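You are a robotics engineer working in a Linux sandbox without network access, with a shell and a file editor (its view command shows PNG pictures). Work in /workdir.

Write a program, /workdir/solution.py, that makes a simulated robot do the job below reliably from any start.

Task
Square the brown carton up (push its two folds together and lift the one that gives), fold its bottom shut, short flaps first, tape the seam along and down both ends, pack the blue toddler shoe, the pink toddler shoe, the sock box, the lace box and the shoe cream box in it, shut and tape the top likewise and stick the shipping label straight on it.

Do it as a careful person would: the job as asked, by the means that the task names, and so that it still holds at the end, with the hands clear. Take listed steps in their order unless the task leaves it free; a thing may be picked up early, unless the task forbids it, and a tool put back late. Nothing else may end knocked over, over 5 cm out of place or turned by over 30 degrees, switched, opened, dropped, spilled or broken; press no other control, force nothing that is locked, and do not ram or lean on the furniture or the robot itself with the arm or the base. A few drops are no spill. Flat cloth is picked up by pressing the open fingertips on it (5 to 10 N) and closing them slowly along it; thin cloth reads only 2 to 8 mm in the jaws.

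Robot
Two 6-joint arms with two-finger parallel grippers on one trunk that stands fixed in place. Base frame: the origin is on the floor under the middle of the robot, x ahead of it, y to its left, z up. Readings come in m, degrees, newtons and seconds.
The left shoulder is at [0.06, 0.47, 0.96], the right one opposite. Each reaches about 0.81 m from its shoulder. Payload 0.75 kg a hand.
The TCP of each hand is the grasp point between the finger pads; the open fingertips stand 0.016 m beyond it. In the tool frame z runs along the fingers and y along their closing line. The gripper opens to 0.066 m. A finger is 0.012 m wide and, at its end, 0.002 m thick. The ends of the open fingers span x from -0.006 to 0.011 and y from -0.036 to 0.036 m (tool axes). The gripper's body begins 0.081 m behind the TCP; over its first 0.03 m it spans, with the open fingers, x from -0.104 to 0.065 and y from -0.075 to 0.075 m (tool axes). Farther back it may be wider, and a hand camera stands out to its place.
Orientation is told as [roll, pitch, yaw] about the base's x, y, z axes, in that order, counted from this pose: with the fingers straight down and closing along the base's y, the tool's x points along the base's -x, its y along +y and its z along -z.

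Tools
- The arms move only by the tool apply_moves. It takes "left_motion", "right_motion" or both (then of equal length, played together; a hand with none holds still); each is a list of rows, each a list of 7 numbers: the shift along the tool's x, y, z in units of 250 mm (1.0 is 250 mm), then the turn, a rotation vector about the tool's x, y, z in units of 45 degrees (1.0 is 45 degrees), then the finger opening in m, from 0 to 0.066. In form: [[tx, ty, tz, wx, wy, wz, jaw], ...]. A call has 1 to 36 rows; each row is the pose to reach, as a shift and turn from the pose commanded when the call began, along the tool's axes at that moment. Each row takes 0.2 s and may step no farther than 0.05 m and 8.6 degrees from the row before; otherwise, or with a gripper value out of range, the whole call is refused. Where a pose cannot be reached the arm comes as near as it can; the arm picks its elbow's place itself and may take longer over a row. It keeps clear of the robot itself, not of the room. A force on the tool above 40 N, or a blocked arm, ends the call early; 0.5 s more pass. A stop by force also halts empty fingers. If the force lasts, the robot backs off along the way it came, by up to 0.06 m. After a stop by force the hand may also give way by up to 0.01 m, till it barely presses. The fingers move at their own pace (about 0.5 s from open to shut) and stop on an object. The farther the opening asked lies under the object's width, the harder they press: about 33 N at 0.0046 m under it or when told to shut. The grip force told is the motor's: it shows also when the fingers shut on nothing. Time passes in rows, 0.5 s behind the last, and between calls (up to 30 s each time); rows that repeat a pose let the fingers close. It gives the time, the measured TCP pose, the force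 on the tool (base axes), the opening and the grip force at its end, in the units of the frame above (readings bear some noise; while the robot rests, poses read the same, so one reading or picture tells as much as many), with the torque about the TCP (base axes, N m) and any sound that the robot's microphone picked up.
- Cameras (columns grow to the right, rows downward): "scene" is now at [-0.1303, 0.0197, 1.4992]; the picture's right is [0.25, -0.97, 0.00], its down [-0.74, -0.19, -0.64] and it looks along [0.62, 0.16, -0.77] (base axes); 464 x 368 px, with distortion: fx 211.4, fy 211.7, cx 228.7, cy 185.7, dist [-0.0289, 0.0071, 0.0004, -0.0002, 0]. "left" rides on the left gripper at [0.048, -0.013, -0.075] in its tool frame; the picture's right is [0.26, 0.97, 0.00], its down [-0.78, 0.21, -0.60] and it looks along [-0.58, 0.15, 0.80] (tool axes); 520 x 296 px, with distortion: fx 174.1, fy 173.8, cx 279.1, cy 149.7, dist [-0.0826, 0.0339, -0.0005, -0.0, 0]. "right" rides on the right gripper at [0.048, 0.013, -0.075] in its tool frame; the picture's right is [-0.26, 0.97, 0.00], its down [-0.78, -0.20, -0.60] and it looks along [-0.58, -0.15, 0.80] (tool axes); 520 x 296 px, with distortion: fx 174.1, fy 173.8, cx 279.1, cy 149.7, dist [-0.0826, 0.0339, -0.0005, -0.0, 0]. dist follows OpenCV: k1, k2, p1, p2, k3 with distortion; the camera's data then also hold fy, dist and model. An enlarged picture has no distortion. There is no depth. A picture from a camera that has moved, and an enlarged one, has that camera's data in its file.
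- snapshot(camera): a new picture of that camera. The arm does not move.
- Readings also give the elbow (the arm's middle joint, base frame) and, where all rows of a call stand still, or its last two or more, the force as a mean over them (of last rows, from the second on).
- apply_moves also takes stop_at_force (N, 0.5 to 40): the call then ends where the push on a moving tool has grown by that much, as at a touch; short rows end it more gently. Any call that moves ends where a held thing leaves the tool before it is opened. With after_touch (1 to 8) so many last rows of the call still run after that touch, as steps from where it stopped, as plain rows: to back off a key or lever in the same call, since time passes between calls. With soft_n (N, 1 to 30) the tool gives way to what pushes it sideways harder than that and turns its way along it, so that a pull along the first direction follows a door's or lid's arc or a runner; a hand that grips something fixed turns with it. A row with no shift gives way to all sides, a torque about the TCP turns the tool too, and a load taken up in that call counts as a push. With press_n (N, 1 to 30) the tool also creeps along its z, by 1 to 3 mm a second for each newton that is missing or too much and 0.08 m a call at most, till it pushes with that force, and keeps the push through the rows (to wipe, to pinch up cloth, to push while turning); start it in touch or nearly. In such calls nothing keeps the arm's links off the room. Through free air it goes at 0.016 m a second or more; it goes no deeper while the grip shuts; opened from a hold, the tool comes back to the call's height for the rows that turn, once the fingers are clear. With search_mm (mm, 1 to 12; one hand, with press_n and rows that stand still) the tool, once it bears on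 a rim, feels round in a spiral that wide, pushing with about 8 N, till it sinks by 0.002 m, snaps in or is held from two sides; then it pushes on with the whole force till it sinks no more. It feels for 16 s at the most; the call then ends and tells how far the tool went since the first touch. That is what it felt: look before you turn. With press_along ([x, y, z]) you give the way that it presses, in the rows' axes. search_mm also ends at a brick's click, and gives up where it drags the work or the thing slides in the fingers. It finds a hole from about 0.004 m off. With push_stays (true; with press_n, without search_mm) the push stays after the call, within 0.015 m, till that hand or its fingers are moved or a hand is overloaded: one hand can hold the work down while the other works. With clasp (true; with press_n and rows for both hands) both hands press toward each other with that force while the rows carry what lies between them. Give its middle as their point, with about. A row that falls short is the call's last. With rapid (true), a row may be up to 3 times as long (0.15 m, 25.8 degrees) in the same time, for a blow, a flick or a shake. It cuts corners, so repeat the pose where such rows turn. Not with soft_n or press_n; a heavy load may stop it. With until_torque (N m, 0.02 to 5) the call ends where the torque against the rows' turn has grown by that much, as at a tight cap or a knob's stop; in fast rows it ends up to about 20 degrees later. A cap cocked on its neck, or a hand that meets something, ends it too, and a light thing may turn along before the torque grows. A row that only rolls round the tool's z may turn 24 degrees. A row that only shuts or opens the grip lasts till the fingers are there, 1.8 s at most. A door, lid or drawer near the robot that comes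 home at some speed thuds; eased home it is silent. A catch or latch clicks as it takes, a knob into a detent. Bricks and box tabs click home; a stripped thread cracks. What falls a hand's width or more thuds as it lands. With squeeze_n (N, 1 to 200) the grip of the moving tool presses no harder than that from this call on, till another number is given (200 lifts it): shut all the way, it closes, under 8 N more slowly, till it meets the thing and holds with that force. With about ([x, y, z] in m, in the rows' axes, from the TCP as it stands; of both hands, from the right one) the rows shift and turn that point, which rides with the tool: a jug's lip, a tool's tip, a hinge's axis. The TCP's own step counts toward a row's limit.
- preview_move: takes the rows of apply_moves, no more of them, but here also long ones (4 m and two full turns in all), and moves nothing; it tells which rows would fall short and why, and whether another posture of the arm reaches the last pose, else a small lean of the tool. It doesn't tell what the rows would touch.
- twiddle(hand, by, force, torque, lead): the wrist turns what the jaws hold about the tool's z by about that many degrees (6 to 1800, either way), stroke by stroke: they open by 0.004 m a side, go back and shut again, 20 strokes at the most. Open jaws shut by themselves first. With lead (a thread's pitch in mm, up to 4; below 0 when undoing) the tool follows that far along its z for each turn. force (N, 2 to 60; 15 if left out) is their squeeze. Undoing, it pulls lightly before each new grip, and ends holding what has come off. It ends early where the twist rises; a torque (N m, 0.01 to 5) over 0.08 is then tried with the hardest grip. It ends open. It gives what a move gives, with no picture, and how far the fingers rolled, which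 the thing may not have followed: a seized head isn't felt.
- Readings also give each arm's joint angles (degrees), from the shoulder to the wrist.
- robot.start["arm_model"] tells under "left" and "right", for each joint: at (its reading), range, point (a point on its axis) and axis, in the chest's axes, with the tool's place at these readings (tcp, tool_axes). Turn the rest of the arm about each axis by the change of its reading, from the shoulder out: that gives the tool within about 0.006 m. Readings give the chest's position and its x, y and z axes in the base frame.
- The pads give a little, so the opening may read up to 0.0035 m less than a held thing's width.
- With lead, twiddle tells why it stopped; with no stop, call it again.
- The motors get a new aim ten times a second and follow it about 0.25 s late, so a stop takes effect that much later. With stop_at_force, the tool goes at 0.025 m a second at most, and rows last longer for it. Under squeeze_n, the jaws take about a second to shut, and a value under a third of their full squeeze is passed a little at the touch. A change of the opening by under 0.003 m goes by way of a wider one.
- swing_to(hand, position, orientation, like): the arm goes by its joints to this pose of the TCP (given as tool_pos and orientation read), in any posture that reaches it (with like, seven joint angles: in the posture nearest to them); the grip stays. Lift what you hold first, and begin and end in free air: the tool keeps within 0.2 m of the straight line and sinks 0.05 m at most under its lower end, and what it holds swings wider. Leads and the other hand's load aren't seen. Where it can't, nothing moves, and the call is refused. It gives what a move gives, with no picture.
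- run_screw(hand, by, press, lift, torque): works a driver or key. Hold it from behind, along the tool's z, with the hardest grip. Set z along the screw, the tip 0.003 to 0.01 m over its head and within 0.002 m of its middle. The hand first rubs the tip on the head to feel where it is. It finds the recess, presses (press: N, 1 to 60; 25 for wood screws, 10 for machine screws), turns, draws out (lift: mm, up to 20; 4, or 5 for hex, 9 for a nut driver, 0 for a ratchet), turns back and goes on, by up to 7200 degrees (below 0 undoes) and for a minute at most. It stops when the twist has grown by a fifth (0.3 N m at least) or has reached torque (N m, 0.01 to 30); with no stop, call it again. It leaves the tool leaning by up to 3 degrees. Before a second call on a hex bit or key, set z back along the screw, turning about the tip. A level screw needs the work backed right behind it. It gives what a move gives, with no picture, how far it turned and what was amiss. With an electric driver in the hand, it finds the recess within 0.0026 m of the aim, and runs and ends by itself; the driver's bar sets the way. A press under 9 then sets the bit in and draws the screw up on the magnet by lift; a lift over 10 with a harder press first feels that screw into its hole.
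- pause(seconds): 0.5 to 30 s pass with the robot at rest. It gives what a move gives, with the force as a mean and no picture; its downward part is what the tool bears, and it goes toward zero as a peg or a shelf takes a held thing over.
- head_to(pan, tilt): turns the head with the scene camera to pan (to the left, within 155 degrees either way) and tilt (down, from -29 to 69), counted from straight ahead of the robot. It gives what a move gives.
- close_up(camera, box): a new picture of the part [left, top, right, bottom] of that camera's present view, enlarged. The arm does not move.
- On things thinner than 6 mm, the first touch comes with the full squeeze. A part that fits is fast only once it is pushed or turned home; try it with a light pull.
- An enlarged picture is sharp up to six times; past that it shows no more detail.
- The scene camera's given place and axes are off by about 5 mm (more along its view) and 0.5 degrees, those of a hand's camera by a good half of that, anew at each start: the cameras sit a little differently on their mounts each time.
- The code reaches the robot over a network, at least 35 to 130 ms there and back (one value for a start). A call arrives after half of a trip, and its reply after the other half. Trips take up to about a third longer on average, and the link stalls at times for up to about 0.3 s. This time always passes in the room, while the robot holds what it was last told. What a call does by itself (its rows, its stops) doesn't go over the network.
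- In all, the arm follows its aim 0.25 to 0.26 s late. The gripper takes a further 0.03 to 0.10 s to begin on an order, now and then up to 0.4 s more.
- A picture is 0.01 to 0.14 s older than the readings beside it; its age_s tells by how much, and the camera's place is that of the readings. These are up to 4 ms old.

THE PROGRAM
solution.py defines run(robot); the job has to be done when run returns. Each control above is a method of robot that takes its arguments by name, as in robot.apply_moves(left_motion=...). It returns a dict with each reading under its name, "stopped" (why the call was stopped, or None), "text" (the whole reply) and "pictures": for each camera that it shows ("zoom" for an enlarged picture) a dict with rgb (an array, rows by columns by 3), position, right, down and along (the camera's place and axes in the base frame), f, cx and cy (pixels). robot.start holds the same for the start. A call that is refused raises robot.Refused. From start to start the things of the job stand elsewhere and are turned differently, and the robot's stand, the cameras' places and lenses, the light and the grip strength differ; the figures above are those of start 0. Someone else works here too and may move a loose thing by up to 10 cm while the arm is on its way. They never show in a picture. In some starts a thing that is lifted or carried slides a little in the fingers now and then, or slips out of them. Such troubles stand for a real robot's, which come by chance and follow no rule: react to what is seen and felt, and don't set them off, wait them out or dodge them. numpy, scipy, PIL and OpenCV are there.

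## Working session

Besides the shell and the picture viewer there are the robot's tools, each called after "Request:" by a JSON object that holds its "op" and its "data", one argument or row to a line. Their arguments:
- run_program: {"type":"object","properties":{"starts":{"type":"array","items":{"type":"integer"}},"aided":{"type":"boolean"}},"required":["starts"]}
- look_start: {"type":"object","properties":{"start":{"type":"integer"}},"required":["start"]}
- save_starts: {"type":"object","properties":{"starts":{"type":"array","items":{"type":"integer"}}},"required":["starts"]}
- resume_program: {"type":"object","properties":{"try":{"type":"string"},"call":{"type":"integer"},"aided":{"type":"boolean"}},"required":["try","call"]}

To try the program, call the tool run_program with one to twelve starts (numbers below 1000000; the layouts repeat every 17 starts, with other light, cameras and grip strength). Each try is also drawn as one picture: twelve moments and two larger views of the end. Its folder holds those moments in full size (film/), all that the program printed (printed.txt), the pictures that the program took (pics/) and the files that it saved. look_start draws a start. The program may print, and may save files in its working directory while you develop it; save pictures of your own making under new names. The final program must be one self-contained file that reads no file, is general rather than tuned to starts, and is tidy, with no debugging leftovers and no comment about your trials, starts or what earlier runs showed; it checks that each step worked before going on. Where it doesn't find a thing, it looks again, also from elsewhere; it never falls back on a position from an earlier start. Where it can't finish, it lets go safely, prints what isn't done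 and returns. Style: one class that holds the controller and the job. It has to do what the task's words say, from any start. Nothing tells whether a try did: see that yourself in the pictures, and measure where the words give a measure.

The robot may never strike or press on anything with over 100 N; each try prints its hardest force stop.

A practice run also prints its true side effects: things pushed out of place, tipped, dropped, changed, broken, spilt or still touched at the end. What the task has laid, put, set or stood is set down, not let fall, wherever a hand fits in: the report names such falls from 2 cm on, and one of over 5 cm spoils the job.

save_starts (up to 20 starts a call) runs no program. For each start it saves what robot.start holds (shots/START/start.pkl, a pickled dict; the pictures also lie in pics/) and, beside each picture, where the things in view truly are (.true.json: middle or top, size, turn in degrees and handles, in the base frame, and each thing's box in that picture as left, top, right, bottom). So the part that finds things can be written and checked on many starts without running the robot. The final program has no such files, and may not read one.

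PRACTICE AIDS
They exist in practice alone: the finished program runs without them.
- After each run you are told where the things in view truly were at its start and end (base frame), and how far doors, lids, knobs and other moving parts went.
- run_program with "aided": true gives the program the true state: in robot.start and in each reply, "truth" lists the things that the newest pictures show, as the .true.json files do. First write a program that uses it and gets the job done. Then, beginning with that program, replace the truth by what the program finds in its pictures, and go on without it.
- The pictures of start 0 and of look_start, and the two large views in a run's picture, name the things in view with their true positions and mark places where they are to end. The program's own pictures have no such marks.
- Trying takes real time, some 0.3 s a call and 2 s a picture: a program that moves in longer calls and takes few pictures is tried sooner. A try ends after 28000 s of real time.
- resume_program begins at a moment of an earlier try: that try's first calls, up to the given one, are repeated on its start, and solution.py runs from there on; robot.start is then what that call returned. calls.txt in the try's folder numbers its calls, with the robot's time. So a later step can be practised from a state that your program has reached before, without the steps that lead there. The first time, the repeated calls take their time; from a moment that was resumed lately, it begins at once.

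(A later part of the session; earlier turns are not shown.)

```bash
cd /workdir && sed -n 1300,1778p base.py
```

```text
        self.move(**together([clasp(goal, 0, 34), clasp(goal, 0, 34, 0, 0.012, 0.03), clasp(goal, 0, 34, 0, 0.05, 0.2)]), step=0.012)

    # ---- flaps ----

    def on_short_flap(self, box, out, x, angle, reach, force=0, up=0):
        """A point on the flap of the end that faces out, folded by an angle, and the push on it there."""
        c, s = cs(angle)
        normal = c * out + s * Z
        point = 0.127 * out + vec(x, 0, up - 0.0053) + reach * (c * Z - s * out) + 0.003 * normal
        return within(box, *point), -force * box.axes @ normal

    def on_short_flaps(self, box, *fold):
        touches = {h: self.on_short_flap(box, g * Y, 0.009 * (1 - g), *fold) for h, g in SIDE.items()}
        return {h: tip(point, box.axes @ aimed(-90 * SIDE[h], 50) @ turn(Z, -90), 0, push) for h, (point, push) in touches.items()}

    def astride_corner(self, box, roll, *fold):
        """The left hand with one finger on the far short flap and the other outside the left long flap."""
        point, push = self.on_short_flap(box, Y, -0.055, *fold)
        axes = box.axes @ aimed(-92, 33) @ turn(Z, -roll)
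        return Pose(point - axes @ (0.004, 0.036, 0.016), axes, 0.066, push + np.clip(roll / 7 - 7, 0, 5) * box.axes[:, 0])

    def on_long_flap(self, hand, x, z, inward=0, down=0):
        g = SIDE[hand]
        axes = aimed(-70, 40) if hand == "left" else self.box.axes @ aimed(130, 40)
        return tip(within(self.box, -g * x, 0.066 + 0.008 * g, z), axes, 0, self.box.axes @ (g * inward, 0, -down))

    def fold_long_flaps(self, *hands):
        def on_flaps(*touch):
            return {h: self.on_long_flap(h, *touch) for h in hands}

        def behind():
            return max(np.linalg.norm(self.measured(h)[0] - self.aim[h].p) for h in hands)

        force = 7 if self.flaps[1] < 20 and hands == ("right",) else 3
        self.swing(**on_flaps(0.125, 0.13))
        self.move(**on_flaps(0.125, 0.072))
        self.move(**together([on_flaps(*w) for w in ((0.09, 0.072), (0.08, 0.07, force), (0.045, 0.06, force, 2))]), step=0.008)
        self.note("level")
        if behind() > 0.015 and force > 3:
            self.move(**on_flaps(0.04, 0.06, 12, 2), step=0.008, hold=2)
        self.move(**together([on_flaps(*w) for w in ((0.03, 0.046, force - 2, 4), (0.025, 0.028, 2, 7), (0.027, 0, 0, 16))]), step=0.008)
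        self.note("long")
        demand(behind() < 0.025, "a long flap does not go down")

    def spread_long_flaps(self):
        """Bend both long flaps outward; one that leans in bars the short ones."""
        def astride(angles, reach, jaw):
            return {h: tip(within(self.box, *turn(Y, -g * a) @ Z * reach - 0.0885 * g * X),
                           self.box.axes @ turn(Y, -g * np.clip(a, 14, 32)) @ aimed(90, 90 + 15 * g), jaw)
                    for (h, g), a in zip(SIDE.items(), angles)}

        leaning = -self.flaps[[3, 1]].clip(-10, 10)
        self.swing(**astride((0, 0), 0.14, 0.05))
        self.move(**together([astride(leaning, 0.09, 0.05), astride(leaning, 0.05, 0.05), astride((0, 0), 0.05, 0.014),
                              astride((48, 48), 0.05, 0.014)]), step=0.012)
        self.call("pause", seconds=5)
        self.move(**together([astride((5, 5), 0.05, 0.03), astride((5, 5), 0.14, 0.03)]), step=0.012)
        self.park(*HANDS)
        self.find_box(self.flaps)

    def fold_all_flaps(self):
        if self.tries in (1, 3) or max(self.flaps[1], self.flaps[3] - 5) > 5.5:
            self.spread_long_flaps()
        box = self.box
        arc = ((0, 0.058, 0), (30, 0.058, 2), (60, 0.05, 4), (80, 0.045, 5), (104, 0.04, 6))
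        clear = self.on_short_flaps(box, 90, 0.01, 0, 0.12)
        self.swing(**self.on_short_flaps(box, -20, 0.06, 0, 0.06))
        self.move(**self.on_short_flaps(box, -20, 0.06))
        self.move(**together([self.on_short_flaps(box, *a) for a in arc]), step=0.008)
        self.note("shorts")
        self.move(clear["left"])
        self.swing(left=self.astride_corner(box, 35, 30, 0.03, 0, 0.09))
        self.move(self.astride_corner(box, 35, 30, 0.03))
        self.move([self.astride_corner(box, 35, *a) for a in ((55, 0.03, 2), (80, 0.029, 6), (100, 0.028, 17))], step=0.008)
        self.note("astride")
        self.move([self.astride_corner(box, roll, 100, 0.028, 20) for roll in (50, 65, 80, 95, 108)])
        self.note("rolled")
        self.move(right=clear["right"])
        box = self.find_box((95, 0, 90, 50))
        self.fold_long_flaps("right")
        self.move([self.astride_corner(box, roll, 90, *w) for roll, *w in ((85, 0.028, 4), (65, 0.028, 0, 0.006), (65, -0.05, 0, 0.04))],
                  step=0.012)
        self.move(self.shifted("left", 0.09 * Z))
        self.note("out")
        self.find_box((90, 90, 90, 30))
        self.fold_long_flaps("left")

    def shut(self):
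        """Fold the flaps that are not yet down, the short ones first, and leave the right hand astride the seam."""
        self.park(*HANDS)
        self.find_box(0, (50, 0, 50, 0), (80, 35, 80, 35), 90)
        if self.flaps[1::2].min() > 20:
            self.fold_long_flaps(*HANDS)
        elif self.flaps[[0, 2, 3]].min() > 35:
            self.fold_long_flaps("left")
            self.fold_long_flaps("right")
        else:
            self.fold_all_flaps()
        level = self.aim["right"].axes
        rolled = level @ turn(Z, 14)
        self.move(right=[*[self.shifted("right", jaw / 2 * rolled[:, 1], axes=rolled, jaw=jaw, push=-9 * Z) for jaw in np.linspace(0, 0.066, 9)],
                         self.shifted("right", 0.033 * level[:, 1], push=-9 * Z, jaw=0.066),
                         self.shifted("right", 0.033 * level[:, 1], push=-21 * Z, jaw=0.066)])
        self.move([self.on_long_flap("left", x, z) for x, z in ((0.035, 0.02), (0.1, 0.12))])
        self.note("held")

    # ---- tape ----

    def gun_tilted(self, gun, angle, back, up=0, borne=0.7):
        """The left hand's pose with the gun's handle raised by an angle over its nose on the bench."""
        axes, (c, s) = gun.axes @ turn(Y, angle), cs(angle)
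        grip = within(gun, *GUN_GRIP) + (0.2 * s + 0.019 * (c - 1) + up) * Z - back * gun.axes[:, 0]
        tool = axes @ self.held.axes.T
        return Pose(grip + axes @ (GUN_ROLLER - GUN_GRIP) - tool @ self.held.p, tool, 0, borne * GUN_WEIGHT)

    def gun_at(self, y, z, lean, push=(0, 0), x=0, yaw=0, cant=14):
        """The left hand's pose that puts the roller there, with the gun leaning along the seam.

        The gun is canted so that a push on the roller's rim runs through the fingers and does not swivel it."""
        gun = self.box.axes @ turn(Z, yaw) @ turn(X, -lean) @ turn(Y, -cant) @ np.column_stack([-Z, -Y, -X])
        axes = gun @ self.held.axes.T
        push = self.box.axes @ (0, *push)
        return eased("left", Pose(within(self.box, x, y, z) - axes @ self.held.p, axes, 0, push + GUN_WEIGHT,
                                  np.cross(axes @ self.held.p, push + 1.5 * Z)), self.held.p)

    def roller(self):
        """Where the roller has got to, in the carton's axes."""
        return (within(Place(*self.measured("left")), *self.held.p) - self.box.p) @ self.box.axes

    def find_roller(self):
        """Look how the gun sits in the fingers."""
        self.settle("left")
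        p, axes = self.measured("left")
        pivot, last = p + axes @ within(self.held, *GUN_GRIP - GUN_ROLLER), axes @ self.held.axes
        view = self.look(pivot - last @ GUN_GRIP, 0.42)

        def model(x):
            turned = last @ Rot.from_rotvec(x[3:] / 2, degrees=True).as_matrix()
            return GUN, Place(pivot + last @ x[:3] / 1000 - turned @ GUN_GRIP, turned)

        x = fit(view, model, [vec(0, 0, 0, 0, a, 0) for a in (-30, 0, 30)], vec(2, 20, 6, 2, 0.3, 2))
        demand(convincing(view, *model(x)), "the tape gun is not in the fingers")
        gun = model(x * (1, 0, 1, 0, 1, 0))[1]
        self.held = Place(axes.T @ (within(gun, *GUN_ROLLER) - p), axes.T @ gun.axes)

    def grip_gun(self, grip, slant):
        def over(gun, up):
            return Pose(within(gun, *grip) + up * Z, gun.axes @ slant, 0.054)

        def go_to(gun):
            self.swing(left=over(gun, 0.22))
            self.move(over(gun, 0.05))

        gun = self.approach("left", "tape gun", go_to)
        self.move(over(gun, 0), step=0.01)
        self.grip("left", 0)
        demand(0.018 < self.width("left") < 0.027, "the tape gun's handle is not in the fingers")
        self.gun_home, self.places["tape gun"] = self.gun_home or gun, gun
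        return gun

    def slide_gun(self, goal):
        """Draw the gun over the bench to a place, by a quarter turn at a time, unless it lies there."""
        def twist(slant):
            postures = [reaching("left", eased("left", Pose(within(place, *grip), place.axes @ slant))) for place in way]
            return max(np.inf if q is None else abs(q[5]) for q in postures)

        for _ in range(7):
            self.park("left")
            gun, grip = self.find("tape gun"), self.things["tape gun"].grip
            angle, handle = angle_between(gun.axes, goal.axes), within(gun, *grip)
            demand(gun.p[2] < goal.p[2] + 0.01, "the tape gun stands on edge")
            if np.linalg.norm(gun.p - goal.p) < 0.025 and angle < 7:
                return
            if handle[0] < 0.25 or handle[1] < 0.34 or np.linalg.norm(handle - SHOULDER["left"]) > 0.63:
                self.draw("left", "tape gun", (0.035, 0, 0.026))
                continue
            way = [Place(partway(gun, goal, min(1, 2 * t)).p, partway(gun, goal, t * t * 95 / max(95, angle)).axes)
                   for t in np.linspace(0, 1, 7)]
            slant = min(DOWN, turn(Z, 180) @ DOWN, key=twist)
            self.grip_gun(grip, slant)
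            self.move([Pose(within(place, *grip) + 0.002 * Z, place.axes @ slant) for place in way[1:]], step=0.012, spin=4)
            self.places["tape gun"] = way[-1]
            self.grip("left", 0.054)
            self.move(self.shifted("left", 0.15 * Z))
        raise RuntimeError("the tape gun does not follow the hand")

    def right_gun(self):
        """Push a gun over that stands on edge; tip one back over its nose that lies on its other side, in a light grip."""
        self.park("left")
        for _ in range(4):
            gun, thing = self.find("tape gun"), self.things["tape gun"]
            if thing.height == THINGS["tape gun"].height:
                break
            self.draw("left", "tape gun", thing.grip, -thing.grip[1] * gun.axes[:, 1])
        if self.things["tape gun"] is THINGS["tape gun"]:
            return
        grip, length = vec(-0.11, 0.018, -0.004), 0.258
        self.slide_gun(Place(vec(0.49, min(0.56, self.gun_spot.p[1]), 0.769), turn(Z, 180)))
        gun = self.grip_gun(grip, turn(Z, 180) @ DOWN)
        nose = within(gun, *grip + 0.27 * length * X)
        self.move([self.aim["left"]._replace(p=nose + gun.axes @ (-length * c, 0, length * s)) for c, s in map(cs, range(70, 181, 10))],
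                  step=0.012, squeeze_n=11)
        self.grip("left", 0.054, squeeze_n=200)
        self.move(self.shifted("left", 0.15 * Z))
        self.park("left")
        self.find("tape gun")
        demand(self.things["tape gun"] is THINGS["tape gun"], "the tape gun lies on the wrong side")

    def put_gun_back(self):
        self.right_gun()
        self.slide_gun(self.gun_home)

    def fetch_gun(self):
        """Take the gun backhanded; for that its nose has to point well to the left of the arm."""
        self.right_gun()
        spot = np.maximum(self.gun_spot.p, 0.42 * X)
        self.slide_gun(Place(spot, turn(Z, bearing(spot - SHOULDER["left"]) + 22)))
        gun = self.grip_gun(GUN_GRIP, GUN_SLANT)
        self.held = Place(GUN_SLANT.T @ (GUN_ROLLER - GUN_GRIP), GUN_SLANT.T)
        way = ((15, 0.01), (30, 0.02), (45, 0.03), (58, 0.04), (70, 0.047), (70, 0.047, 0.05))
        self.move([self.gun_tilted(gun, *w) for w in way], step=0.015)

    def lay_gun_down(self):
        """Set the nose on the bench and lower the handle, swivelling the gun back to how it was gripped."""
        if not self.held:
            return
        gun = self.places["tape gun"]
        with suppress(RuntimeError):
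            self.move(self.shifted("left", max(0, 0.07 - self.roller()[2]) * Z, push=GUN_WEIGHT, twist=0 * X))
        if self.joints("left")[4] < 0:
            self.swing(left=self.shifted("left", 0.1 * Z, push=GUN_WEIGHT, twist=0 * X), bend=1)
        self.roll(GUN_ROUND[0], step=0.025)
        self.find_roller()
        self.move(self.gun_tilted(gun, 70, 0.047, 0.05, 1))
        way = [self.gun_tilted(gun, *w) for w in ((62, 0.03, 0.02), (62, 0.03, 0.004), (50, 0.07, 0.004), (38, 0.1, 0.004), (25, 0.1, 0.004))]
        self.held = Place(GUN_SLANT.T @ self.held.axes.T @ self.held.p, GUN_SLANT.T)
        self.move(way + [self.gun_tilted(gun, 12, 0, 0.004), self.gun_tilted(gun, 0, 0, 0.002, 0)], step=0.015)
        self.held = None
        self.grip("left", 0.054)
        self.move(left=self.shifted("left", 0.25 * Z))

    def roll(self, *way, step=0.007):
        """Take the roller along a way; tell what was heard."""
        before = len(self.heard)
        self.move([self.gun_at(*w) for w in way], step=step, spin=4 if step < 0.01 else 5.5)
        return self.heard[before:]

    def tape_near_end(self):
        """Roll up the near end and over its edge, harder or farther to a side till tape is heard to unroll all the way."""
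        def up_to(z, push, out=0):
            heard = self.roll((-0.141 - out, z, -9, (push, 0), x, -7, 3), step=0.025 if out else 0.007)
            self.note_push(push)
            return "rip" in heard

        for push, x in ((7.5, -0.004), (8.5, 0), (7.5, 0.016), (9, -0.018), (11, -0.004)):
            self.roll(GUN_ROUND[0], (0.165, 0.035, 28), step=0.025)
            self.find_roller()
            self.roll(*GUN_ROUND, step=0.025)
            up_to(0.04, 0, 0.024)
            up_to(-0.051, 0, 0.013)
            if up_to(-0.048, push) | up_to(-0.03, push) and up_to(-0.011, push) | up_to(0.007, push):
                edge = ((-0.138, 0.04, 0), (-0.112, 0.036, 0), (-0.112, 0.024, 0), (-0.112, 0.016, 8.5), (-0.112, 0.036, 0))
                if "snap" not in self.roll(*[(y, z, -15, (0, -force), x + 0.002) for y, z, force in edge]):
                    self.heard = ""
                    return x + 0.002
            else:
                up_to(self.roller()[2], 0, 0.015)
            up_to(0.04, 0, 0.024)
            self.roll(*GUN_ROUND[::-1], step=0.025)
            self.find_box(90)
        raise RuntimeError("the tape does not stick")

    def press_on(self, way, push, x):
        """Roll through (y, z, lean), again a little to either side where no tape unrolls; tell where the seam was found."""
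        def landing(point):
            return (*point + 2 * back, (0, 0), x), (*point + back, (0, 0), x), (*point, push, x)

        back = np.r_[-0.008 * unit(push), 0]
        self.roll(*landing(way[0]))
        for last, point in zip(way, way[1:]):
            demand("snap" not in self.heard, "the tape has parted")
            heard = self.roll((*point, push, x))
            for aside in (0.012, -0.024, 0.034):
                if "rip" not in heard:
                    self.note(f"seek {x:.3f}", self.box)
                    self.roll(landing(point)[0], landing(last)[0])
                    x += aside
                    heard = self.roll(*landing(last), (*point, 1.15 * vec(*push), x))
            demand("rip" in heard, "the tape has left the seam")
        self.note("end", self.box)
        return x

    def lay_strip(self):
        """Tape up the near end, along the seam and down the far end, and cut the tape off there."""
        self.roll(GUN_ROUND[0], step=0.025)
        self.find_box(90)
        x = self.press_on([vec(-0.099, 0.016, -15), vec(-0.072, 0.016, -18)], (0, -8.5), self.tape_near_end())
        aside = [tip(within(self.box, 0.062, y, z), self.box.axes @ aimed(140, 40), 0, -force * Z)
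                 for y, z, force in ((0.042, 0.02, 0), (0, 0.02, 0), (0, 0, 19))]
        self.move(right=[self.shifted("right", 0.02 * Z, push=0 * Z), *aside])
        x = self.press_on(np.linspace((-0.074, 0.016, 0), (0.12, 0.016, 22), 6), (0, -8.5), x)
        self.roll((0.128, 0.028, 22, (0, 0), x), (0.163, 0.025, 25))
        self.find_roller()
        self.roll((0.165, 0.015, 60), (0.162, -0.005, 88), step=0.012)
        x = self.press_on([vec(0.144, -0.013, 91), vec(0.144, -0.052, 91)], (-5.5, 0), 0.005)
        self.roll((0.144, -0.05, 45, (-4.5, 0), x), (0.146, -0.047, 30, (-4.5, 0), x), step=0.012)
        self.roll((0.17, -0.045, 30), (0.18, 0.07, 25), step=0.025)
        demand("snap" in self.heard, "the tape is not cut off")

    def check_strip(self):
        """Look at the seam from above, and at both ends from the hands."""
        self.park(*HANDS)
        box = self.find_box(90)
        marks = [redness(self.look(box.p, 0.4), box, block([0], np.linspace(-0.11, 0.11, 12), [0]))]
        self.swing(**{h: tip(within(box, 0, 0.22 * g, 0.03), box.axes @ aimed(-90 * g, 68), 0.066) for h, g in SIDE.items()})
        for hand, g in SIDE.items():
            view = self.look(within(box, 0, 0.128 * g, -0.04), 0.2, hand)
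            marks.append(redness(view, box, block([0], [0.128 * g], [-0.02, -0.03, -0.04])))
        self.park(*HANDS)
        self.note(f"strip {[(100 * m).round() for m in marks]}")
        demand(np.concatenate(marks).min() > 0.05, "the strip of tape has a gap")

    def seal(self):
        self.lay_gun_down()
        if not self.strip_laid:
            self.shut()
            self.fetch_gun()
            self.lay_strip()
            self.strip_laid = True
            self.move(right=self.shifted("right", 0.1 * Z, push=0 * Z))
            self.lay_gun_down()
        self.strip_laid = False
        self.check_strip()

    # ---- label ----

    def draw_aside(self):
        """Press on the taped carton and draw it away from the label's feeder."""
        def on_top(place, up, force=0):
            return tip(place.p + up * Z, place.axes @ aimed(90, 55), 0.066, -force * Z)

        for _ in range(3):
            self.park(*HANDS)
            box = self.find_box(90)
            if close(box, LABELLING, 0.025, 15):
                return
            self.swing(right=on_top(box, 0.08))
            self.move(right=[on_top(box, 0.004), on_top(box, 0.004, 14), on_top(LABELLING, 0.004, 14), on_top(LABELLING, 0.06)],
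                      step=0.012)
            self.box = LABELLING
        raise RuntimeError("the carton does not follow the hand")

    def label_spot(self):
        """The label's place: along the middle of the nearer long flap."""
        return Place(within(self.box, -0.0435, 0, 0), self.box.axes @ turn(Z, -90))

    def dab(self, label, x, y, up, force=0):
        return tip(within(label, x, y, up), self.box.axes @ aimed(100, 50), 0, -force * Z)

    def stick_label(self):
        """Pinch the label's free end, peel it off, lay its far end on the carton and hold that down while letting go."""
        def pinch(place, x, z, pitch, jaw=0):
            return tip(within(place, x, 0, z), place.axes @ aimed(0, pitch) @ turn(Z, -90), jaw)

        def go_to(label):
            self.swing(left=pinch(label, -0.08, 0.14, 10, 0.03), bend=-1)
            self.move(pinch(label, -0.08, 0, 30, 0.03))

        def on_feeder(x):
            return FEEDER, nudged(Place(rough.p + x[3] * Z / 1000, rough.axes), x)

        def in_hand(x):
            return drooping(14, 19 + x[3]), nudged(Place(spot.p + 0.075 * Z, spot.axes), x)

        self.find("label")
        self.find_box(90)
        rough, spot = self.approach("left", "label", go_to), self.label_spot()
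        label = on_feeder(fit(self.look(rough.p, 0.3, "left"), on_feeder, [vec(-z, 0, 0, z) for z in (-8, 0, 8)]).clip(-20, 20))[1]
        self.move([pinch(label, -0.075, 0.002, 30, 0.03), pinch(label, -0.042, 0.002, 30, 0.03)], step=0.008)
        self.grip("left", 0)
        self.move([pinch(label, -0.06, 0.02, 30), pinch(label, -0.1, 0.05, 25), pinch(label, -0.14, 0.15, 10)], step=0.01)
        self.move([pinch(spot, -0.15, 0.12, 10), pinch(spot, -0.045, 0.1, 10), pinch(spot, -0.044, 0.072, 14)])
        self.settle("left")
        view = self.look(spot.p + 0.05 * Z, 0.3)
        off = fit(view, in_hand, [np.zeros(4)])
        self.note_label(view, spot, in_hand(off)[1])
        demand(convincing(view, *in_hand(off), 0.3), "the label is not in the fingers")
        over = nudged(spot, off.clip(-3, 3) - off)
        self.move([pinch(over, -0.044, 0.07, 14), pinch(over, -0.042, 0.03, 28), pinch(over, -0.042, 0.015, 35)], step=0.008)
        self.swing(right=self.dab(spot, 0.035, 0, 0.1))
        self.move(right=[self.dab(spot, 0.035, 0, 0.01), self.dab(spot, 0.035, 0, 0.004, 8)], step=0.012)
        self.grip("left", 0.014)
        self.move([pinch(over, -0.08, 0.018, 35, 0.014), pinch(over, -0.14, 0.08, 35, 0.014)], step=0.008)
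        self.move(right=self.dab(spot, 0.035, 0, 0.04))

    def press_label(self):
        """Dab the label down all over, since rubbing would drag the carton along."""
        self.park("left")
        spot = self.label_spot()
        self.swing(right=self.dab(spot, 0.045, 0, 0.05))
        for y, x in product((0, -0.026, 0.026), (0.045, 0.015, -0.015, -0.045)):
            self.move(right=[self.dab(spot, x, y, *touch) for touch in ((0.025,), (0.004,), (0.004, 8))], step=0.012)
            self.move(right=self.dab(spot, x, y, 0.025))
        self.park("right")
        view = self.look(spot.p, 0.3)
        seen = follow(view, LABEL, spot)
        self.note_label(view, spot, seen)
        demand(convincing(view, LABEL, seen, 0.3) and close(seen, spot, 0.03, 10), "the label does not lie straight on the top")

    # ---- the job ----

    def let_go(self):
        """After a mishap, set down what the hands hold and take them out of the way."""
        def lower():
            room = min(lowest(h, self.joints(h)) for h in HANDS) - TABLE
            self.move(**{h: self.shifted(h, -room * Z) for h in HANDS}, stop_at_force=20)

        def put_back():
            if self.load:
                self.move(right=self.shifted("right", max(0, 1.07 - self.aim["right"].p[2]) * Z))
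                self.swing(right=self.holding(*self.load, 0.28))
                self.set_down(*self.load[1:], 0.095)

        def free():
            return HANDS[1:] if self.held else HANDS

        def release(up):
            self.move(**{h: self.shifted(h, up * Z, jaw=min(0.066, self.width(h) + 0.015), push=0 * X) for h in free()},
                      squeeze_n=200)

        clear = [lambda: release(0), lambda: release(0.13), lambda: self.park(*free())]
        for action in [lower] * self.carrying + [put_back, *clear] + [self.lay_gun_down, *clear] * bool(self.held):
            if self.held and self.width("left") < 0.015:
                self.upset.add("tape gun")
                self.held = None
            if self.load and self.width("right") < 0.015:
                self.load = None
            with suppress(RuntimeError, self.robot.Refused):
                action()
        self.carrying, self.load = False, None

    def steps(self):
        """What is to be done, in order: (words, method, arguments)."""
        return [("check the cameras and arms", self.calibrate),
                ("make room on the bench", self.make_room),
                ("square the carton up", self.square_up),
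                ("stand it on end", self.stand_up),
                ("set it ready for taping", self.slide, UPENDED),
                ("shut and tape its bottom", self.seal),
                ("turn it upright", self.turn_over),
                ("set it ready for packing", self.slide, PACKING),
                *[(f"pack the {name}", self.pack, name, roll) for name, roll in zip(GOODS, (22, -22, -30, 4, 30))],
                ("set the carton ready for taping", self.slide, CLOSING),
                ("shut and tape its top", self.seal),
                ("put the tape gun back", self.put_gun_back),
                ("draw the carton aside", self.draw_aside),
                ("stick the label on", self.stick_label),
                ("press the label down", self.press_label)]

    def attempt(self, words, method, *arguments):
        """Try a step a few times; tell whether it worked."""
        for self.tries in range(6):
            try:
                method(*arguments)
                return True
            except (RuntimeError, self.robot.Refused) as trouble:
                print(f"Could not {words}: {trouble}")
                self.let_go()
        return False

    def run(self):
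        steps = self.steps()
        while steps and self.attempt(*steps[0]):
            del steps[0]
        print("Not done: " + ", ".join(step[0] for step in steps) if steps else "The carton is packed, taped and labelled.")


def run(robot):
    Packer(robot).run()
```

```bash
cd /workdir && sed -n 530,690p base.py; sed -n 840,860p base.py; sed -n 935,968p base.py; grep -n "drab" base.py
```

```text
class Packer:
    def __init__(self, robot):
        self.robot = robot
        self.reading = robot.start
        self.offset = {h: np.zeros(6) for h in HANDS}
        self.mount = np.zeros(6)
        self.scene = as_view(robot.start["pictures"]["scene"])
        self.sent = {h: self.as_read(h) for h in HANDS}
        self.aim = {h: Pose(*self.measured(h), 0.066) for h in HANDS}
        self.sense = {h: np.zeros(6) for h in HANDS}
        self.drift = {h: np.zeros(6) for h in HANDS}
        self.astray = set(HANDS)
        self.bench = self.box = self.flaps = self.held = self.gun_spot = self.gun_home = None
        self.load, self.brought = None, set()
        self.heard = ""
        self.floor, self.off_middle, self.tries = dict.fromkeys(HANDS, 0), 0, 0
        self.gaping = self.carrying = self.strip_laid = False
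        self.things, self.places, self.upset = dict(THINGS), {}, set()

    # ---- arms ----

    def call(self, name, **arguments):
        reply = getattr(self.robot, name)(**arguments)
        if "left_tool_pos" in reply:
            self.reading = reply
        self.heard += str(reply.get("heard", ""))
        return reply

    def as_read(self, hand):
        axes = Rot.from_euler("xyz", self.reading[hand + "_orientation"], degrees=True).as_matrix()
        return np.array(self.reading[hand + "_tool_pos"]), axes @ DOWN

    def joints(self, hand):
        return np.delete(self.reading[hand + "_joint angles"], 2) + self.offset[hand]

    def measured(self, hand):
        return forward(hand, self.joints(hand))[:2]

    def tip_of(self, hand):
        return within(Place(*self.measured(hand)), 0, 0, 0.016)

    def width(self, hand):
        return self.reading[hand + "_gripper_width"]

    def order(self, hand, q, sense, pose):
        """The tool pose to ask for so that the joints truly come to rest at q."""
        return forward(hand, q - self.offset[hand] - self.drift[hand] + lag(hand, q, sense, pose))[:2]

    def settle(self, *hands):
        """Let hands that touch nothing come to rest, and learn how far off their aim they do."""
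        self.call("pause", seconds=0.6)
        for h in hands:
            miss = self.joints(h) - self.posture(h)
            if np.abs(miss).max() < 5:
                self.drift[h] = self.drift[h] + 0.7 * miss

    def realign(self, hand):
        """Give an arm its order outright; at first and after a motion was cut short, that is only roughly known."""
        self.drift[hand] = np.zeros(6)
        p, axes = self.order(hand, self.posture(hand), self.sense[hand], self.aim[hand])
        with suppress(self.robot.Refused):
            self.call("swing_to", hand=hand, position=p.tolist(), like=self.reading[hand + "_joint angles"],
                      orientation=Rot.from_matrix(axes @ DOWN).as_euler("xyz", degrees=True).tolist())
            self.sent[hand] = p, axes
            self.astray.remove(hand)

    def posture(self, hand):
        """The joint angles that the hand is aimed at."""
        q = nearest(hand, *self.aim[hand][:2], self.joints(hand))
        return self.joints(hand) if q is None else q

    def swing(self, bend=0, **poses):
        """Take hands by their joints to poses in free air."""
        poses = {h: eased(h, pose) for h, pose in poses.items()}
        ends = {h: reaching(h, pose, bend) for h, pose in poses.items()}
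        demand(all(q is not None for q in ends.values()), "a place is out of the arm's reach")
        for _ in range(3):
            reason = self.play({h: [(between(self.aim[h], pose, i / 8), q)
                                    for i, q in enumerate(arched(h, self.posture(h), ends[h]))] for h, pose in poses.items()})
            if not reason or self.reading["stopped"]:
                break
        demand(not reason, reason)
        for hand in sorted(self.astray & poses.keys()):
            self.realign(hand)
        self.settle(*poses)

    def move(self, left=None, right=None, step=0.025, spin=5.5, hold=0, **options):
        """Take one or both hands along straight lines through their poses."""
        corners = {h: w if isinstance(w, list) else [w] for h, w in zip(HANDS, (left, right)) if w is not None}
        ways = {h: [(self.aim[h], self.posture(h))] for h in corners}
        for i in range(max(map(len, corners.values()))):
            legs = {h: (ways[h][-1][0], w[min(i, len(w) - 1)]) for h, w in corners.items()}
            count = max(max(np.linalg.norm(b.p - a.p) / step, angle_between(a.axes, b.axes) / spin,
                            np.linalg.norm(b.push - a.push) / 3) for a, b in legs.values())
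            for h, (a, b) in legs.items():
                for t in np.linspace(0, 1, int(count) + 2)[1:]:
                    pose = eased(h, between(a, b, t))
                    q = nearest(h, pose.p, pose.axes, ways[h][-1][1])
                    demand(q is not None and margin(q) > 3, f"the {h} arm cannot follow its way")
                    ways[h].append((pose, q))
        reason = self.play({h: way + way[-1:] * hold for h, way in ways.items()}, **options)
        demand(not reason or "stop_at_force" in options, reason)

    def play(self, ways, **options):
        """Run through lists of (pose, joint angles) together, in rows that are short enough."""
        sense = dict(self.sense)
        orders = {h: [(way[0][0], self.order(h, way[0][1], sense[h], way[0][0]), sense[h])] for h, way in ways.items()}
        if all(np.abs(self.row(h, *orders[h][0][:2])[:6]).max() < 0.008 for h in ways):
            orders = {h: [] for h in ways}
        for i in range(1, len(next(iter(ways.values())))):
            count = max(rows_needed(h, way[i - 1][1], way[i][1]) for h, way in ways.items())
            for h, way in ways.items():
                (a, qa), (b, qb) = way[i - 1:i + 1]
                for t in np.arange(1, count + 1) / count:
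                    pose, sense[h] = between(a, b, t), np.clip(sense[h] + (qb - qa) / count / 0.15, -1, 1)
                    orders[h].append((pose, self.order(h, qa + t * (qb - qa), sense[h], pose), sense[h]))
        return self.send(orders, **options)

    def row(self, hand, pose, order):
        p, axes = self.sent[hand]
        turned = Rot.from_matrix(axes.T @ order[1]).as_rotvec(degrees=True)
        return np.r_[axes.T @ (order[0] - p) / 0.25, turned / 45, pose.jaw].tolist()

    def send(self, orders, **options):
        """Give the arms their orders, passing over slight shortfalls; tell why the motion was cut short, if it was."""
        while any(orders.values()):
            rows = {h + "_motion": [self.row(h, *o[:2]) for o in orders[h][:36]] for h in orders}
            reply = self.call("apply_moves", **rows, **options)
            if reply["stopped"]:
                for h in HANDS:
                    self.aim[h], self.sent[h] = Pose(*self.measured(h), self.aim[h].jaw), self.as_read(h)
                self.astray.update(HANDS)
                return reply["stopped"]
            short = {key.split()[0]: text for key, text in reply.items() if "out of reach" in key}
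            done = min((int(re.search(r"\d+", text)[0]) for text in short.values()), default=36)
            for h in orders:
                (self.aim[h], self.sent[h], self.sense[h]), orders[h] = orders[h][:done][-1], orders[h][done:]
            for h in short:
                self.astray.add(h)
                self.sent[h] = self.order(h, self.joints(h), self.sense[h], self.aim[h])
                self.aim[h] = Pose(*self.measured(h), *self.aim[h][2:])
            for h, text in short.items():
                step = self.row(h, *orders[h][0][:2]) if orders[h] else np.zeros(6)
                if not re.search(r"short by 0\.00", text) or np.linalg.norm(step[:3]) > 0.19 or np.linalg.norm(step[3:6]) > 0.185:
                    return f"the {h} hand falls short in {text}"
        return None

    def grip(self, hand, jaw, **options):
        self.move(**{hand: self.aim[hand]._replace(jaw=jaw)}, **options)

    def shifted(self, hand, shift, **changes):
        return self.aim[hand]._replace(p=self.aim[hand].p + shift, **changes)

    def park(self, *hands):
        """Raise the hands out of the camera's view of the bench."""
        self.swing(**{h: Pose(vec(0.32, 0.4 * SIDE[h], 1.24), aimed(-15 * SIDE[h], 50)) for h in hands})

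    # ---- camera ----

        return nudged(last, x), x[3]

    def find_box(self, *foldings):
        """Look where the standing carton has got to; its upper flaps should be folded in about one of these ways."""
        last, legs = self.box, self.box.p[2] > 0.9
        view = self.look(last.p - 0.04 * Z, 0.6)

        def attempt(folded):
            def model(x):
                return carton(legs, (-2 if legs else 2) + x[3] / 2, 2 * x[4:] + folded), nudged(last, x)

            guesses = [np.r_[shift, np.zeros(5)] for shift in block(*[[-50, 0, 50]] * 3)]
            x = fit(view, model, guesses, np.r_[0, 0, 0, 1 + np.mean(folded), np.ones(4)])
            return *model(x), 2 * x[4:] + folded

        parts, place, flaps = max(map(attempt, foldings), key=lambda a: merit(view, *a[:2]))
        agreeing, against = likeness(view, parts, place)
        demand(agreeing > 0.4 and against < 0.2, "the carton does not stand as it should")
        self.box, self.flaps = place, flaps
        return place

    def pick(self, name):
        def go_to(place):
            hold = self.best_hold(name, place)[1]
            self.swing(right=self.holding(name, place, hold, 0.14, 0.066))
            self.move(right=self.holding(name, place, hold, 0.085))

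        place = self.approach("right", name, go_to)
        hold = self.best_hold(name, self.places[name])[1]
        self.upset.add(name)
        self.move(right=self.holding(name, place, hold), step=0.012)
        self.grip("right", 0)
        demand(0.015 < self.width("right") < 0.064, f"the {name} is not in the fingers")
        self.load = name, place, hold
        self.move(right=self.holding(name, place, hold, 0.13), step=0.015)
        demand(self.width("right") > 0.015, f"the {name} has slipped from the fingers")
        return hold

    def check_hold(self):
        """Make sure that the good is still in the fingers, and that a shoe has not swivelled in them."""
        name, place, hold = self.load
        demand(self.width("right") > 0.015, f"the {name} has slipped from the fingers")
        if name.endswith("shoe"):
            gripped, thing, pivot = self.holding(name, place, hold), GOODS[name], self.tip_of("right")
            view, level = self.look(pivot, 0.3), self.measured("right")[1] @ gripped.axes.T @ place.axes

            def model(x):
                axes = level @ turn(Y, x[3])
                return thing.parts[1:], Place(pivot + x[:3] / 1000 - axes @ thing.grip, axes)

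            x = fit(view, model, [vec(0, 0, 0, a) for a in range(-30, 121, 10)], vec(3, 3, 3, 0))
            self.note_hold(view, model, x)
            demand(abs(x[3]) < 25, f"the {name} has swivelled in the fingers")

    def set_down(self, place, hold, sweep=0):
207:    "drab": (15, 55, 0.08, 0.2, 0.55, 2), "white": (0, 360, 0, 0.2, 1.12, 2),
257:    """Which kinds are named; drab can be a stain on the bench as well as board in a cold light."""
258:    return np.array([kind in names.replace("bench", "bench drab") for kind in KINDS])
358:    return [Part(np.array(piece), "brown tape", "drab dark violet orange other yellow") for piece in pieces]
```

```bash
cd /workdir && sed -n 195,300p base.py; grep -n "yellow" base.py; cat shim.py; sed -n 1053,1101p base.py
```

```text
def blobs(mask):
    """The pixels of each connected part of a mask, the largest first."""
    count, labels = cv2.connectedComponents(mask.astype(np.uint8))
    order = 1 + np.argsort(-np.bincount(labels.ravel(), minlength=count)[1:])
    return [np.argwhere(labels == i)[:, ::-1] for i in order[:12]]


# Kinds of pixel: ranges of hue, saturation and brightness against the bench. Later ones go first.
KINDS = {
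    "hidden": (0, 0, 0, 0, 0, 0), "other": (0, 360, 0, 1, 0, 2), "bench": (0, 360, 0, 0.2, 0.55, 2),
    "drab": (15, 55, 0.08, 0.2, 0.55, 2), "white": (0, 360, 0, 0.2, 1.12, 2),
    "dark": (0, 360, 0, 1, 0, 0.55), "violet": (200, 360, 0.15, 1, 0.25, 2), "blue": (185, 215, 0.15, 0.6, 0.85, 2),
    "pink": (335, 380, 0.15, 0.5, 0.8, 2), "brown": (22, 46, 0.16, 1, 0.2, 2), "tape": (24, 42, 0.54, 1, 0.2, 2),
    "red": (350, 371, 0.48, 1, 0.3, 2), "orange": (11, 25, 0.5, 1, 0.4, 2), "yellow": (44, 68, 0.3, 1, 0.5, 2),
    "green": (110, 157, 0.3, 1, 0.25, 2)}
# A convex piece of a thing: the kinds of pixel that speak for it, those that say nothing, and its weight.
Part = namedtuple("Part", "corners fitting neutral weight", defaults=("dark", 1))


def kinds(rgb, bench):
    relative = cv2.GaussianBlur(np.minimum(rgb / bench, 253 / bench.max()).astype(np.float32), None, 0.6)
    hue, saturation, value = cv2.split(cv2.cvtColor(relative, cv2.COLOR_RGB2HSV))
    value = np.maximum(value, (rgb / bench).mean(axis=2))
    found = np.zeros(hue.shape, np.uint8)
    for i, (h0, h1, s0, s1, v0, v1) in enumerate(KINDS.values()):
        found[((hue - h0) % 360 <= h1 - h0) & (saturation >= s0) & (saturation <= s1) & (value >= v0) & (value <= v1)] = i
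    return found


def arm_pieces(hand, q):
    """Convex pieces of a forearm and of the body of its hand."""
    p, axes, pivots = forward(hand, q)
    spans = (([-0.035, 0.03], [-0.075, 0.075], [-0.092, -0.072]), ([-0.105, 0], [-0.022, 0.022], [-0.135, -0.09]),
             ([-0.035, 0.035], [-0.03, 0.03], [-0.22, -0.07]))
    return [p + block(*s) @ axes.T for s in spans] + [np.vstack([pivots[i][0] + block(*[[-0.025, 0.025]] * 3) for i in (2, 4)])]


def finger_pieces(hand, q, jaw):
    p, axes, _ = forward(hand, q)
    finger = np.vstack([HAND[:8] - 0.033 * Y, HAND[:8] * (1, 0, 1)]) + jaw / 2 * Y
    return [p + finger * (1, side, 1) @ axes.T for side in (1, -1)]


def uncovered(view, pieces):
    """The pixels of a view that the robot's deck and these pieces leave free."""
    points = at_height(view, np.indices(view.rgb.shape[1::-1]).T, DECK[1])
    free = ((points[..., 0] > DECK[0]) | ((points - view.p) @ view.axes[:, 2] < 0)).astype(np.uint8, order="C")
    for piece in pieces:
        cv2.fillConvexPoly(free, cv2.convexHull(project(view, piece).clip(-3e4, 3e4).astype(np.int32)), 0)
    return free > 0


def sorted_out(view, bench, shown):
    """The view with the kinds of its shown pixels, judged against the bench as this very picture shows it."""
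    pale = view.rgb[among("bench white")[kinds(view.rgb, bench)] & shown]
    own = np.median(pale, axis=0) if len(pale) > 20000 else bench
    return view._replace(kinds=shown * kinds(view.rgb, own * np.sqrt(bench.sum() / own.sum())))


def among(names):
    """Which kinds are named; drab can be a stain on the bench as well as board in a cold light."""
    return np.array([kind in names.replace("bench", "bench drab") for kind in KINDS])


def block(xs, ys, zs):
    return np.array(list(product(xs, ys, zs)), float)


def drum(x, y, rx, ry, zs):
    return np.array([(x + rx * c, y + ry * s, z) for c, s in map(cs, range(0, 360, 20)) for z in zs])


def tally(view, parts, place):
    """For each part, drawn over the ones before it, how many pixels of each kind it covers."""
    outlines = [project(view, place.p + part.corners @ place.axes.T) for part in parts]
    every, size = np.vstack(outlines), view.kinds.shape[::-1]
    low = np.clip(every.min(axis=0), 0, np.subtract(size, 1)).astype(int)
    high = np.clip(every.max(axis=0) + 2, low + 1, size).astype(int)
    seen = view.kinds[low[1]:high[1], low[0]:high[0]]
    drawn = np.zeros(seen.shape, np.uint8)
    for i, outline in enumerate(outlines):
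        cv2.fillConvexPoly(drawn, cv2.convexHull((16 * (outline - low)).clip(-1e5, 1e5).astype(np.int32)), i + 1, shift=4)
    return cv2.calcHist([drawn, seen.copy()], [0, 1], None, [len(parts), len(KINDS)], [1, len(parts) + 1, 0, len(KINDS)])


def worth(parts):
    return np.array([p.weight * (2.0 * among(p.fitting) + (among(p.neutral + " hidden") & ~among(p.fitting)) - 1) for p in parts])


def fit(view, model, guesses, doubt=0):
    """The numbers for which model(numbers), parts and their place, fits best; a step of 1 is a small change."""
    values = worth(model(guesses[0])[0])

    def score(x):
        return (tally(view, *model(x)) * values).sum() - np.sum(doubt * x * x)

    def climb(x):
        for step in (8, 3):
            x = minimize(lambda x: -score(x), x, method="Nelder-Mead", options=dict(
                initial_simplex=x + step * np.eye(len(x) + 1, len(x)), xatol=0.2, fatol=50, maxfev=120 * len(x))).x
        return x

    return max(map(climb, sorted(guesses, key=score)[-4:]), key=score)

210:    "red": (350, 371, 0.48, 1, 0.3, 2), "orange": (11, 25, 0.5, 1, 0.4, 2), "yellow": (44, 68, 0.3, 1, 0.5, 2),
358:    return [Part(np.array(piece), "brown tape", "drab dark violet orange other yellow") for piece in pieces]
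395:         "lace box": packet("yellow", 0.07, 0.04, 0.024), "shoe cream box": packet("green", 0.06, 0.042, 0.034)}
396:FLAT = [Part(block([-0.139, 0.139], [-0.422, 0], [0.004, 0.011]), "brown", "dark violet other yellow")]
402:       Part(drum(0.035, 0.011, 0.054, 0.054, [-0.024, 0.024]), "tape yellow", "dark brown red orange violet other white"),


def run(robot):
    import sys, types, pickle, traceback, contextlib
    m = types.ModuleType('base'); m.__dict__.update(globals()); sys.modules['base'] = m
    for c in (Pose, Place, View, Part, Thing): c.__module__ = 'base'
    np.set_printoptions(precision=3, suppress=True, linewidth=160)
    fmt = lambda x: ' '.join(str(x).replace('. ', ' ').replace('.]', ']').split()).replace('[ ', '[')
    ps = lambda P: fmt(f"{(P.p[:2]*1000).round()} {heading(P):.0f}")
    tb = lambda e: [f'{x.name}:{x.lineno}' for x in traceback.extract_tb(e.__traceback__)][1:]
    class Rec(Packer):
        n = 0; truth = {}
        def dump(s):
            with open('state2.pkl', 'ab') as f: pickle.dump((s.n, {k: v for k, v in s.__dict__.items() if k not in ('robot', 'reading', 'scene', 'things')}, {k: v for k, v in s.reading.items() if k not in ('pictures', 'text')}), f)
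        def call(s, name, **k):
            s.dump(); r = super().call(name, **k); s.n += 1
            if r.get('truth'): s.truth = {t['name']: t for t in r['truth']}
            if r.get('stopped'): print('STOP', s.n, r['stopped'][:90])
            for k, v in r.items():
                if 'hear' in k and set(str(v)) <= set('rip, '): print('r' * str(v).count('rip'), end=' ')
                elif 'reach' in k or 'hear' in k: print('!!', s.n, k[:10], str(v)[:110])
            return r
        def look(s, point, width, *a):
            v = super().look(point, width, *a)
            with open('views.pkl', 'ab') as f: pickle.dump(dict(n=s.n, who=sys._getframe(1).f_code.co_name, view=tuple(v), truth=s.truth, q={h: s.joints(h) for h in HANDS}, held=tuple(s.held or ()), box=tuple(s.box or ()), point=point), f)
            return v
        def note(s, tag, *a):
            A = s.box.axes if s.box else np.eye(3)
            print(fmt(f'[{s.n}] {tag}' + ''.join(f" {h[0].upper()} e{(A.T@(s.measured(h)[0]-s.aim[h].p)*1000).round()} F{(A.T@s.reading[h+'_wrist_force']).round()} w{s.width(h)*1000:.0f}" for h in HANDS[:2 - len(a)])))
        def note_push(s, p): print(p, end='; ')
        def note_goods(s): pass
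        def note_hold(s, view, model, x): print(' hold', fmt(x.round()), fmt(np.round(likeness(view, *model(x)), 2)))
        def note_glance(s, name, view, place):
            l = s.places[name]; print(' glance', fmt(((place.p - l.p)[:2] * 1000).round()), round(angle_between(place.axes, l.axes)), fmt(np.round(likeness(view, s.things[name].parts, place), 2)))
        def note_label(s, view, want, seen): print(fmt(f" label off{(want.axes.T@(seen.p-want.p)*1000).round()} {heading(seen)-heading(want):.0f} {np.round(likeness(view,LABEL,seen),2)}"))
        def pick(s, name): print(f'[{s.n}] pick', name, ps(s.places[name])); return super().pick(name)
        def draw(s, h, name, *a): print(f'[{s.n}] draw', name, ps(s.places[name])); return super().draw(h, name, *a)
        def find_tube(s): P, r = super().find_tube(); print(' tube', ps(P), round(r)); return P, r
        def attempt(s, words, method, *a):
            print(f'== {[w[0] for w in s.steps()].index(words)} @{s.n}')
            def m(*a):
                assert s.reading['time_s'] < 1950, 'LATE'
                try: method(*a)
                except Exception as e: print(f'[{s.n}] FAIL', tb(e)[:-1]); raise
            return super().attempt(words, m, *a)
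    b = Rec(robot)
    with open('log.txt', 'w', buffering=1) as o, contextlib.redirect_stdout(o):
        try: b.run()
        except Exception as e: print('ERR', repr(e)[:200], tb(e))
    b.dump(); print(open('log.txt').read().split('\n')[-2][:60], b.n)
    def pack(self, name, roll):
        """Lay a shoe heel first at the near end, or a box at the far end, with the hand rolled toward one side."""
        if not close(self.box, PACKING, 0.035, 10):
            self.slide(PACKING)
        if name in self.brought and not self.lies_outside(name):
            self.places.pop(name, None)
            return
        for other in list(GOODS)[list(GOODS).index(name):]:
            self.find_in_reach(other)
        is_shoe, self.places["open carton"] = name.endswith("shoe"), self.box
        cost, hold = self.best_hold(name, self.places[name])
        if cost > 25 or is_shoe and hold[0]:
            self.put_aside(name)
            self.find(name)
        hold = self.pick(name)
        self.swing(right=tip(vec(0.4, -0.3, 1.05), aimed(30, 85)))
        box = self.find_box(0)
        y, pitch = (-0.066, np.clip(hold[1], 88, 100)) if is_shoe else (0.072, 67)

        def inside(roll, up, inward=0, aside=0):
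            axes, (c, s) = turn(Y, -roll) @ aimed(90, pitch), np.abs(cs(roll))
            z = up - 0.107 + (0.018 * c + 0.027 * s if is_shoe else 0.008 * c + 0.024 * s)
            return tip(within(box, 0.098 * axes[0, 2] + np.sign(roll) * aside, y - np.sign(y) * inward, z), box.axes @ axes)

        self.brought.add(name)
        self.move(right=inside(roll, 0.285 if is_shoe else 0.24, 0.026))
        self.settle("right")
        self.check_hold()
        demand(close(self.find_box(0), box, 0.02, 7), "the carton has been moved")
        for aside in (0, 0.006, -0.006):
            self.move(right=inside(roll, 0.057, 0.009, aside), step=0.014)
            self.move(right=inside(roll, 0, 0, aside), step=0.005)
            short = self.measured("right")[0][2] - self.aim["right"].p[2]
            self.note(f"in {short:.3f}")
            if short < 0.015:
                break
        demand(short < (0.04 if is_shoe else 0.065), f"the {name} does not go in")
        if abs(roll) < 10:
            self.move(right=inside(-6, 0.002), step=0.005)
        self.grip("right", min(0.066, self.width("right") + 0.012))
        self.load = None
        del self.places[name]
        self.move(right=[self.shifted("right", -0.02 * self.aim["right"].axes[:, 2]), inside(roll, 0.215, 0.026)], step=0.015)
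        self.park("right")
        self.note_goods()

    # ---- carton ----
    # A standing carton's place is the middle of its shut top; y runs along the seam, away from the right arm.
```

```bash
cd /workdir && ls -d */*128_start* 2>/dev/null | head; cat lg; ./lg 128_start240 | cut -c1-220 | tail -n 130
```

```text
runs/128_start238
runs/128_start239
runs/128_start240
runs/128_start241
runs/128_start242
runs/128_start243
runs/128_start245
runs/128_start247
runs/128_start250
runs/128_start251
#!/bin/bash
# lg RUN[_startS] [lines]
for d in /workdir/runs/$( [[ $1 == *_* ]] && echo $1 || printf '%03d*' $1); do echo $(basename $d); sed '/roller/s/ box\[.* L e/ e/' $d/log.txt | cut -c1-450 | tail -${2:-60}; done
128_start240
 glance [2 -1] 2 [0.59 0.04]
[590] in 0.001 L e[-0 -1 -0] F[-0 -0 0] w60 R e[1 0 1] F[-1 -7 2] w46
== 11 @594
[598] pick lace box [478 -246] -12
 glance [0 2] 2 [0.43 0.03]
[615] in 0.008 L e[-0 -0 -0] F[1 -0 0] w60 R e[2 4 8] F[-0 -7 7] w38
== 12 @620
[622] pick shoe cream box [311 -273] -48
 glance [3 -1] 4 [0.5 0.06]
[639] in 0.009 L e[-0 -0 -0] F[-0 1 0] w60 R e[-2 3 9] F[-0 -7 4] w42
== 13 @643
== 14 @656
[663] shorts L e[-1 -4 -4] F[2 -3 5] w0 R e[0 -1 -5] F[1 2 7] w0
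[668] astride L e[-2 0 0] F[-6 -1 22] w63 R e[-1 -1 -5] F[0 3 6] w0
[669] rolled L e[2 1 -0] F[-3 -4 18] w63 R e[-1 -1 -5] F[0 2 6] w0
[675] level L e[3 1 1] F[-3 -4 18] w63 R e[-7 2 2] F[5 -3 2] w0
[676] long L e[4 1 -0] F[-1 -4 16] w63 R e[-8 0 1] F[1 6 18] w0
[678] out L e[2 1 -1] F[-0 1 -2] w66 R e[-7 0 1] F[1 4 18] w0
[683] level L e[1 0 -3] F[-6 0 2] w0 R e[-5 0 2] F[-0 2 18] w0
[684] long L e[3 1 6] F[0 1 22] w0 R e[-6 -0 1] F[0 2 18] w0
[686] held L e[-1 -1 0] F[3 0 -1] w0 R e[-1 -2 3] F[0 2 19] w66
 glance [1 5] 1 [0.84 0.03]
0; 0; r 7.5; !! 713 heard snap, rip
7.5; 7.5; 7.5; 0; 0; !! 718 heard snap
0; 0; r 8.5; !! 727 heard snap, rip
8.5; 8.5; 8.5; 0; 0; !! 732 heard snap
0; 0; !! 740 left hand  row 2 (row 2: the arm would meet the other arm; short by 0.004 m and 0.0 degrees)
!! 741 left hand  row 1 (row 1: the arm would meet the other arm; short by 0.01 m and 1.0 degrees)
[741] FAIL ['seal:1627', 'lay_strip:1596', 'tape_near_end:1560', 'up_to:1550', 'roll:1544', 'move:633']
Could not shut and tape its top: the left hand falls short in row 1 (row 1: the arm would meet the other arm; short by 0.01 m and 1.0 degrees)
STOP 751 stopped in row 29 (left hand): the force on the tool passed its limit at 40 N (the reading
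[772] level L e[1 0 -1] F[-2 -1 1] w0 R e[-22 -3 -9] F[-2 -10 -0] w0
[773] long L e[2 0 6] F[-3 0 23] w0 R e[-6 -1 1] F[1 6 15] w0
[775] held L e[0 0 -1] F[3 1 -1] w0 R e[1 -0 4] F[0 1 19] w66
 glance [0 5] 1 [0.84 0.03]
0; 0; !! 801 heard rip, snap, rip
7.5; !! 802 heard snap, rip
7.5; 7.5; 7.5; 0; !! 806 heard snap
0; 0; 0; r 8.5; !! 816 left hand  row 1 (row 1: the arm would meet the other arm; short by 0.006 m and 0.0 degrees)
!! 817 heard snap, rip
8.5; 8.5; 8.5; 0; !! 821 heard snap
0; 0; 0; r 7.5; 7.5; 7.5; 7.5; 0; !! 835 heard snap
0; 0; 0; 9; 9; 0; 0; 0; 0; r 11; 11; 11; 11; 0; !! 861 heard snap
0; [863] FAIL ['seal:1627', 'lay_strip:1596']
Could not shut and tape its top: the tape does not stick
!! 876 heard thud
[887] level L e[2 1 -2] F[-4 -0 0] w0 R e[-22 2 -7] F[2 5 0] w0
[888] long L e[4 0 6] F[-0 -1 22] w0 R e[-5 2 1] F[2 7 12] w0
[890] held L e[0 -0 -1] F[2 -1 -1] w0 R e[0 0 4] F[1 3 19] w66
 glance [-4 5] 3 [0.77 0.03]
 glance [1 5] 1 [0.84 0.03]
0; 0; r 7.5; !! 932 heard snap, rip
7.5; 7.5; 7.5; 0; !! 936 heard snap
0; 0; 0; r 8.5; !! 946 left hand  row 1 (row 1: the arm would meet the other arm; short by 0.006 m and 0.0 degrees)
8.5; 8.5; 8.5; 0; !! 951 heard snap
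0; 0; 0; r 7.5; 7.5; 7.5; 7.5; 0; !! 965 heard snap
0; 0; 0; 9; 9; 0; 0; 0; 0; r 11; 11; 11; 11; 0; !! 991 heard snap
0; [993] FAIL ['seal:1627', 'lay_strip:1596']
Could not shut and tape its top: the tape does not stick
ERR AssertionError('LATE') ['run:1772', 'attempt:1819', 'attempt:1763', 'm:1816']
```

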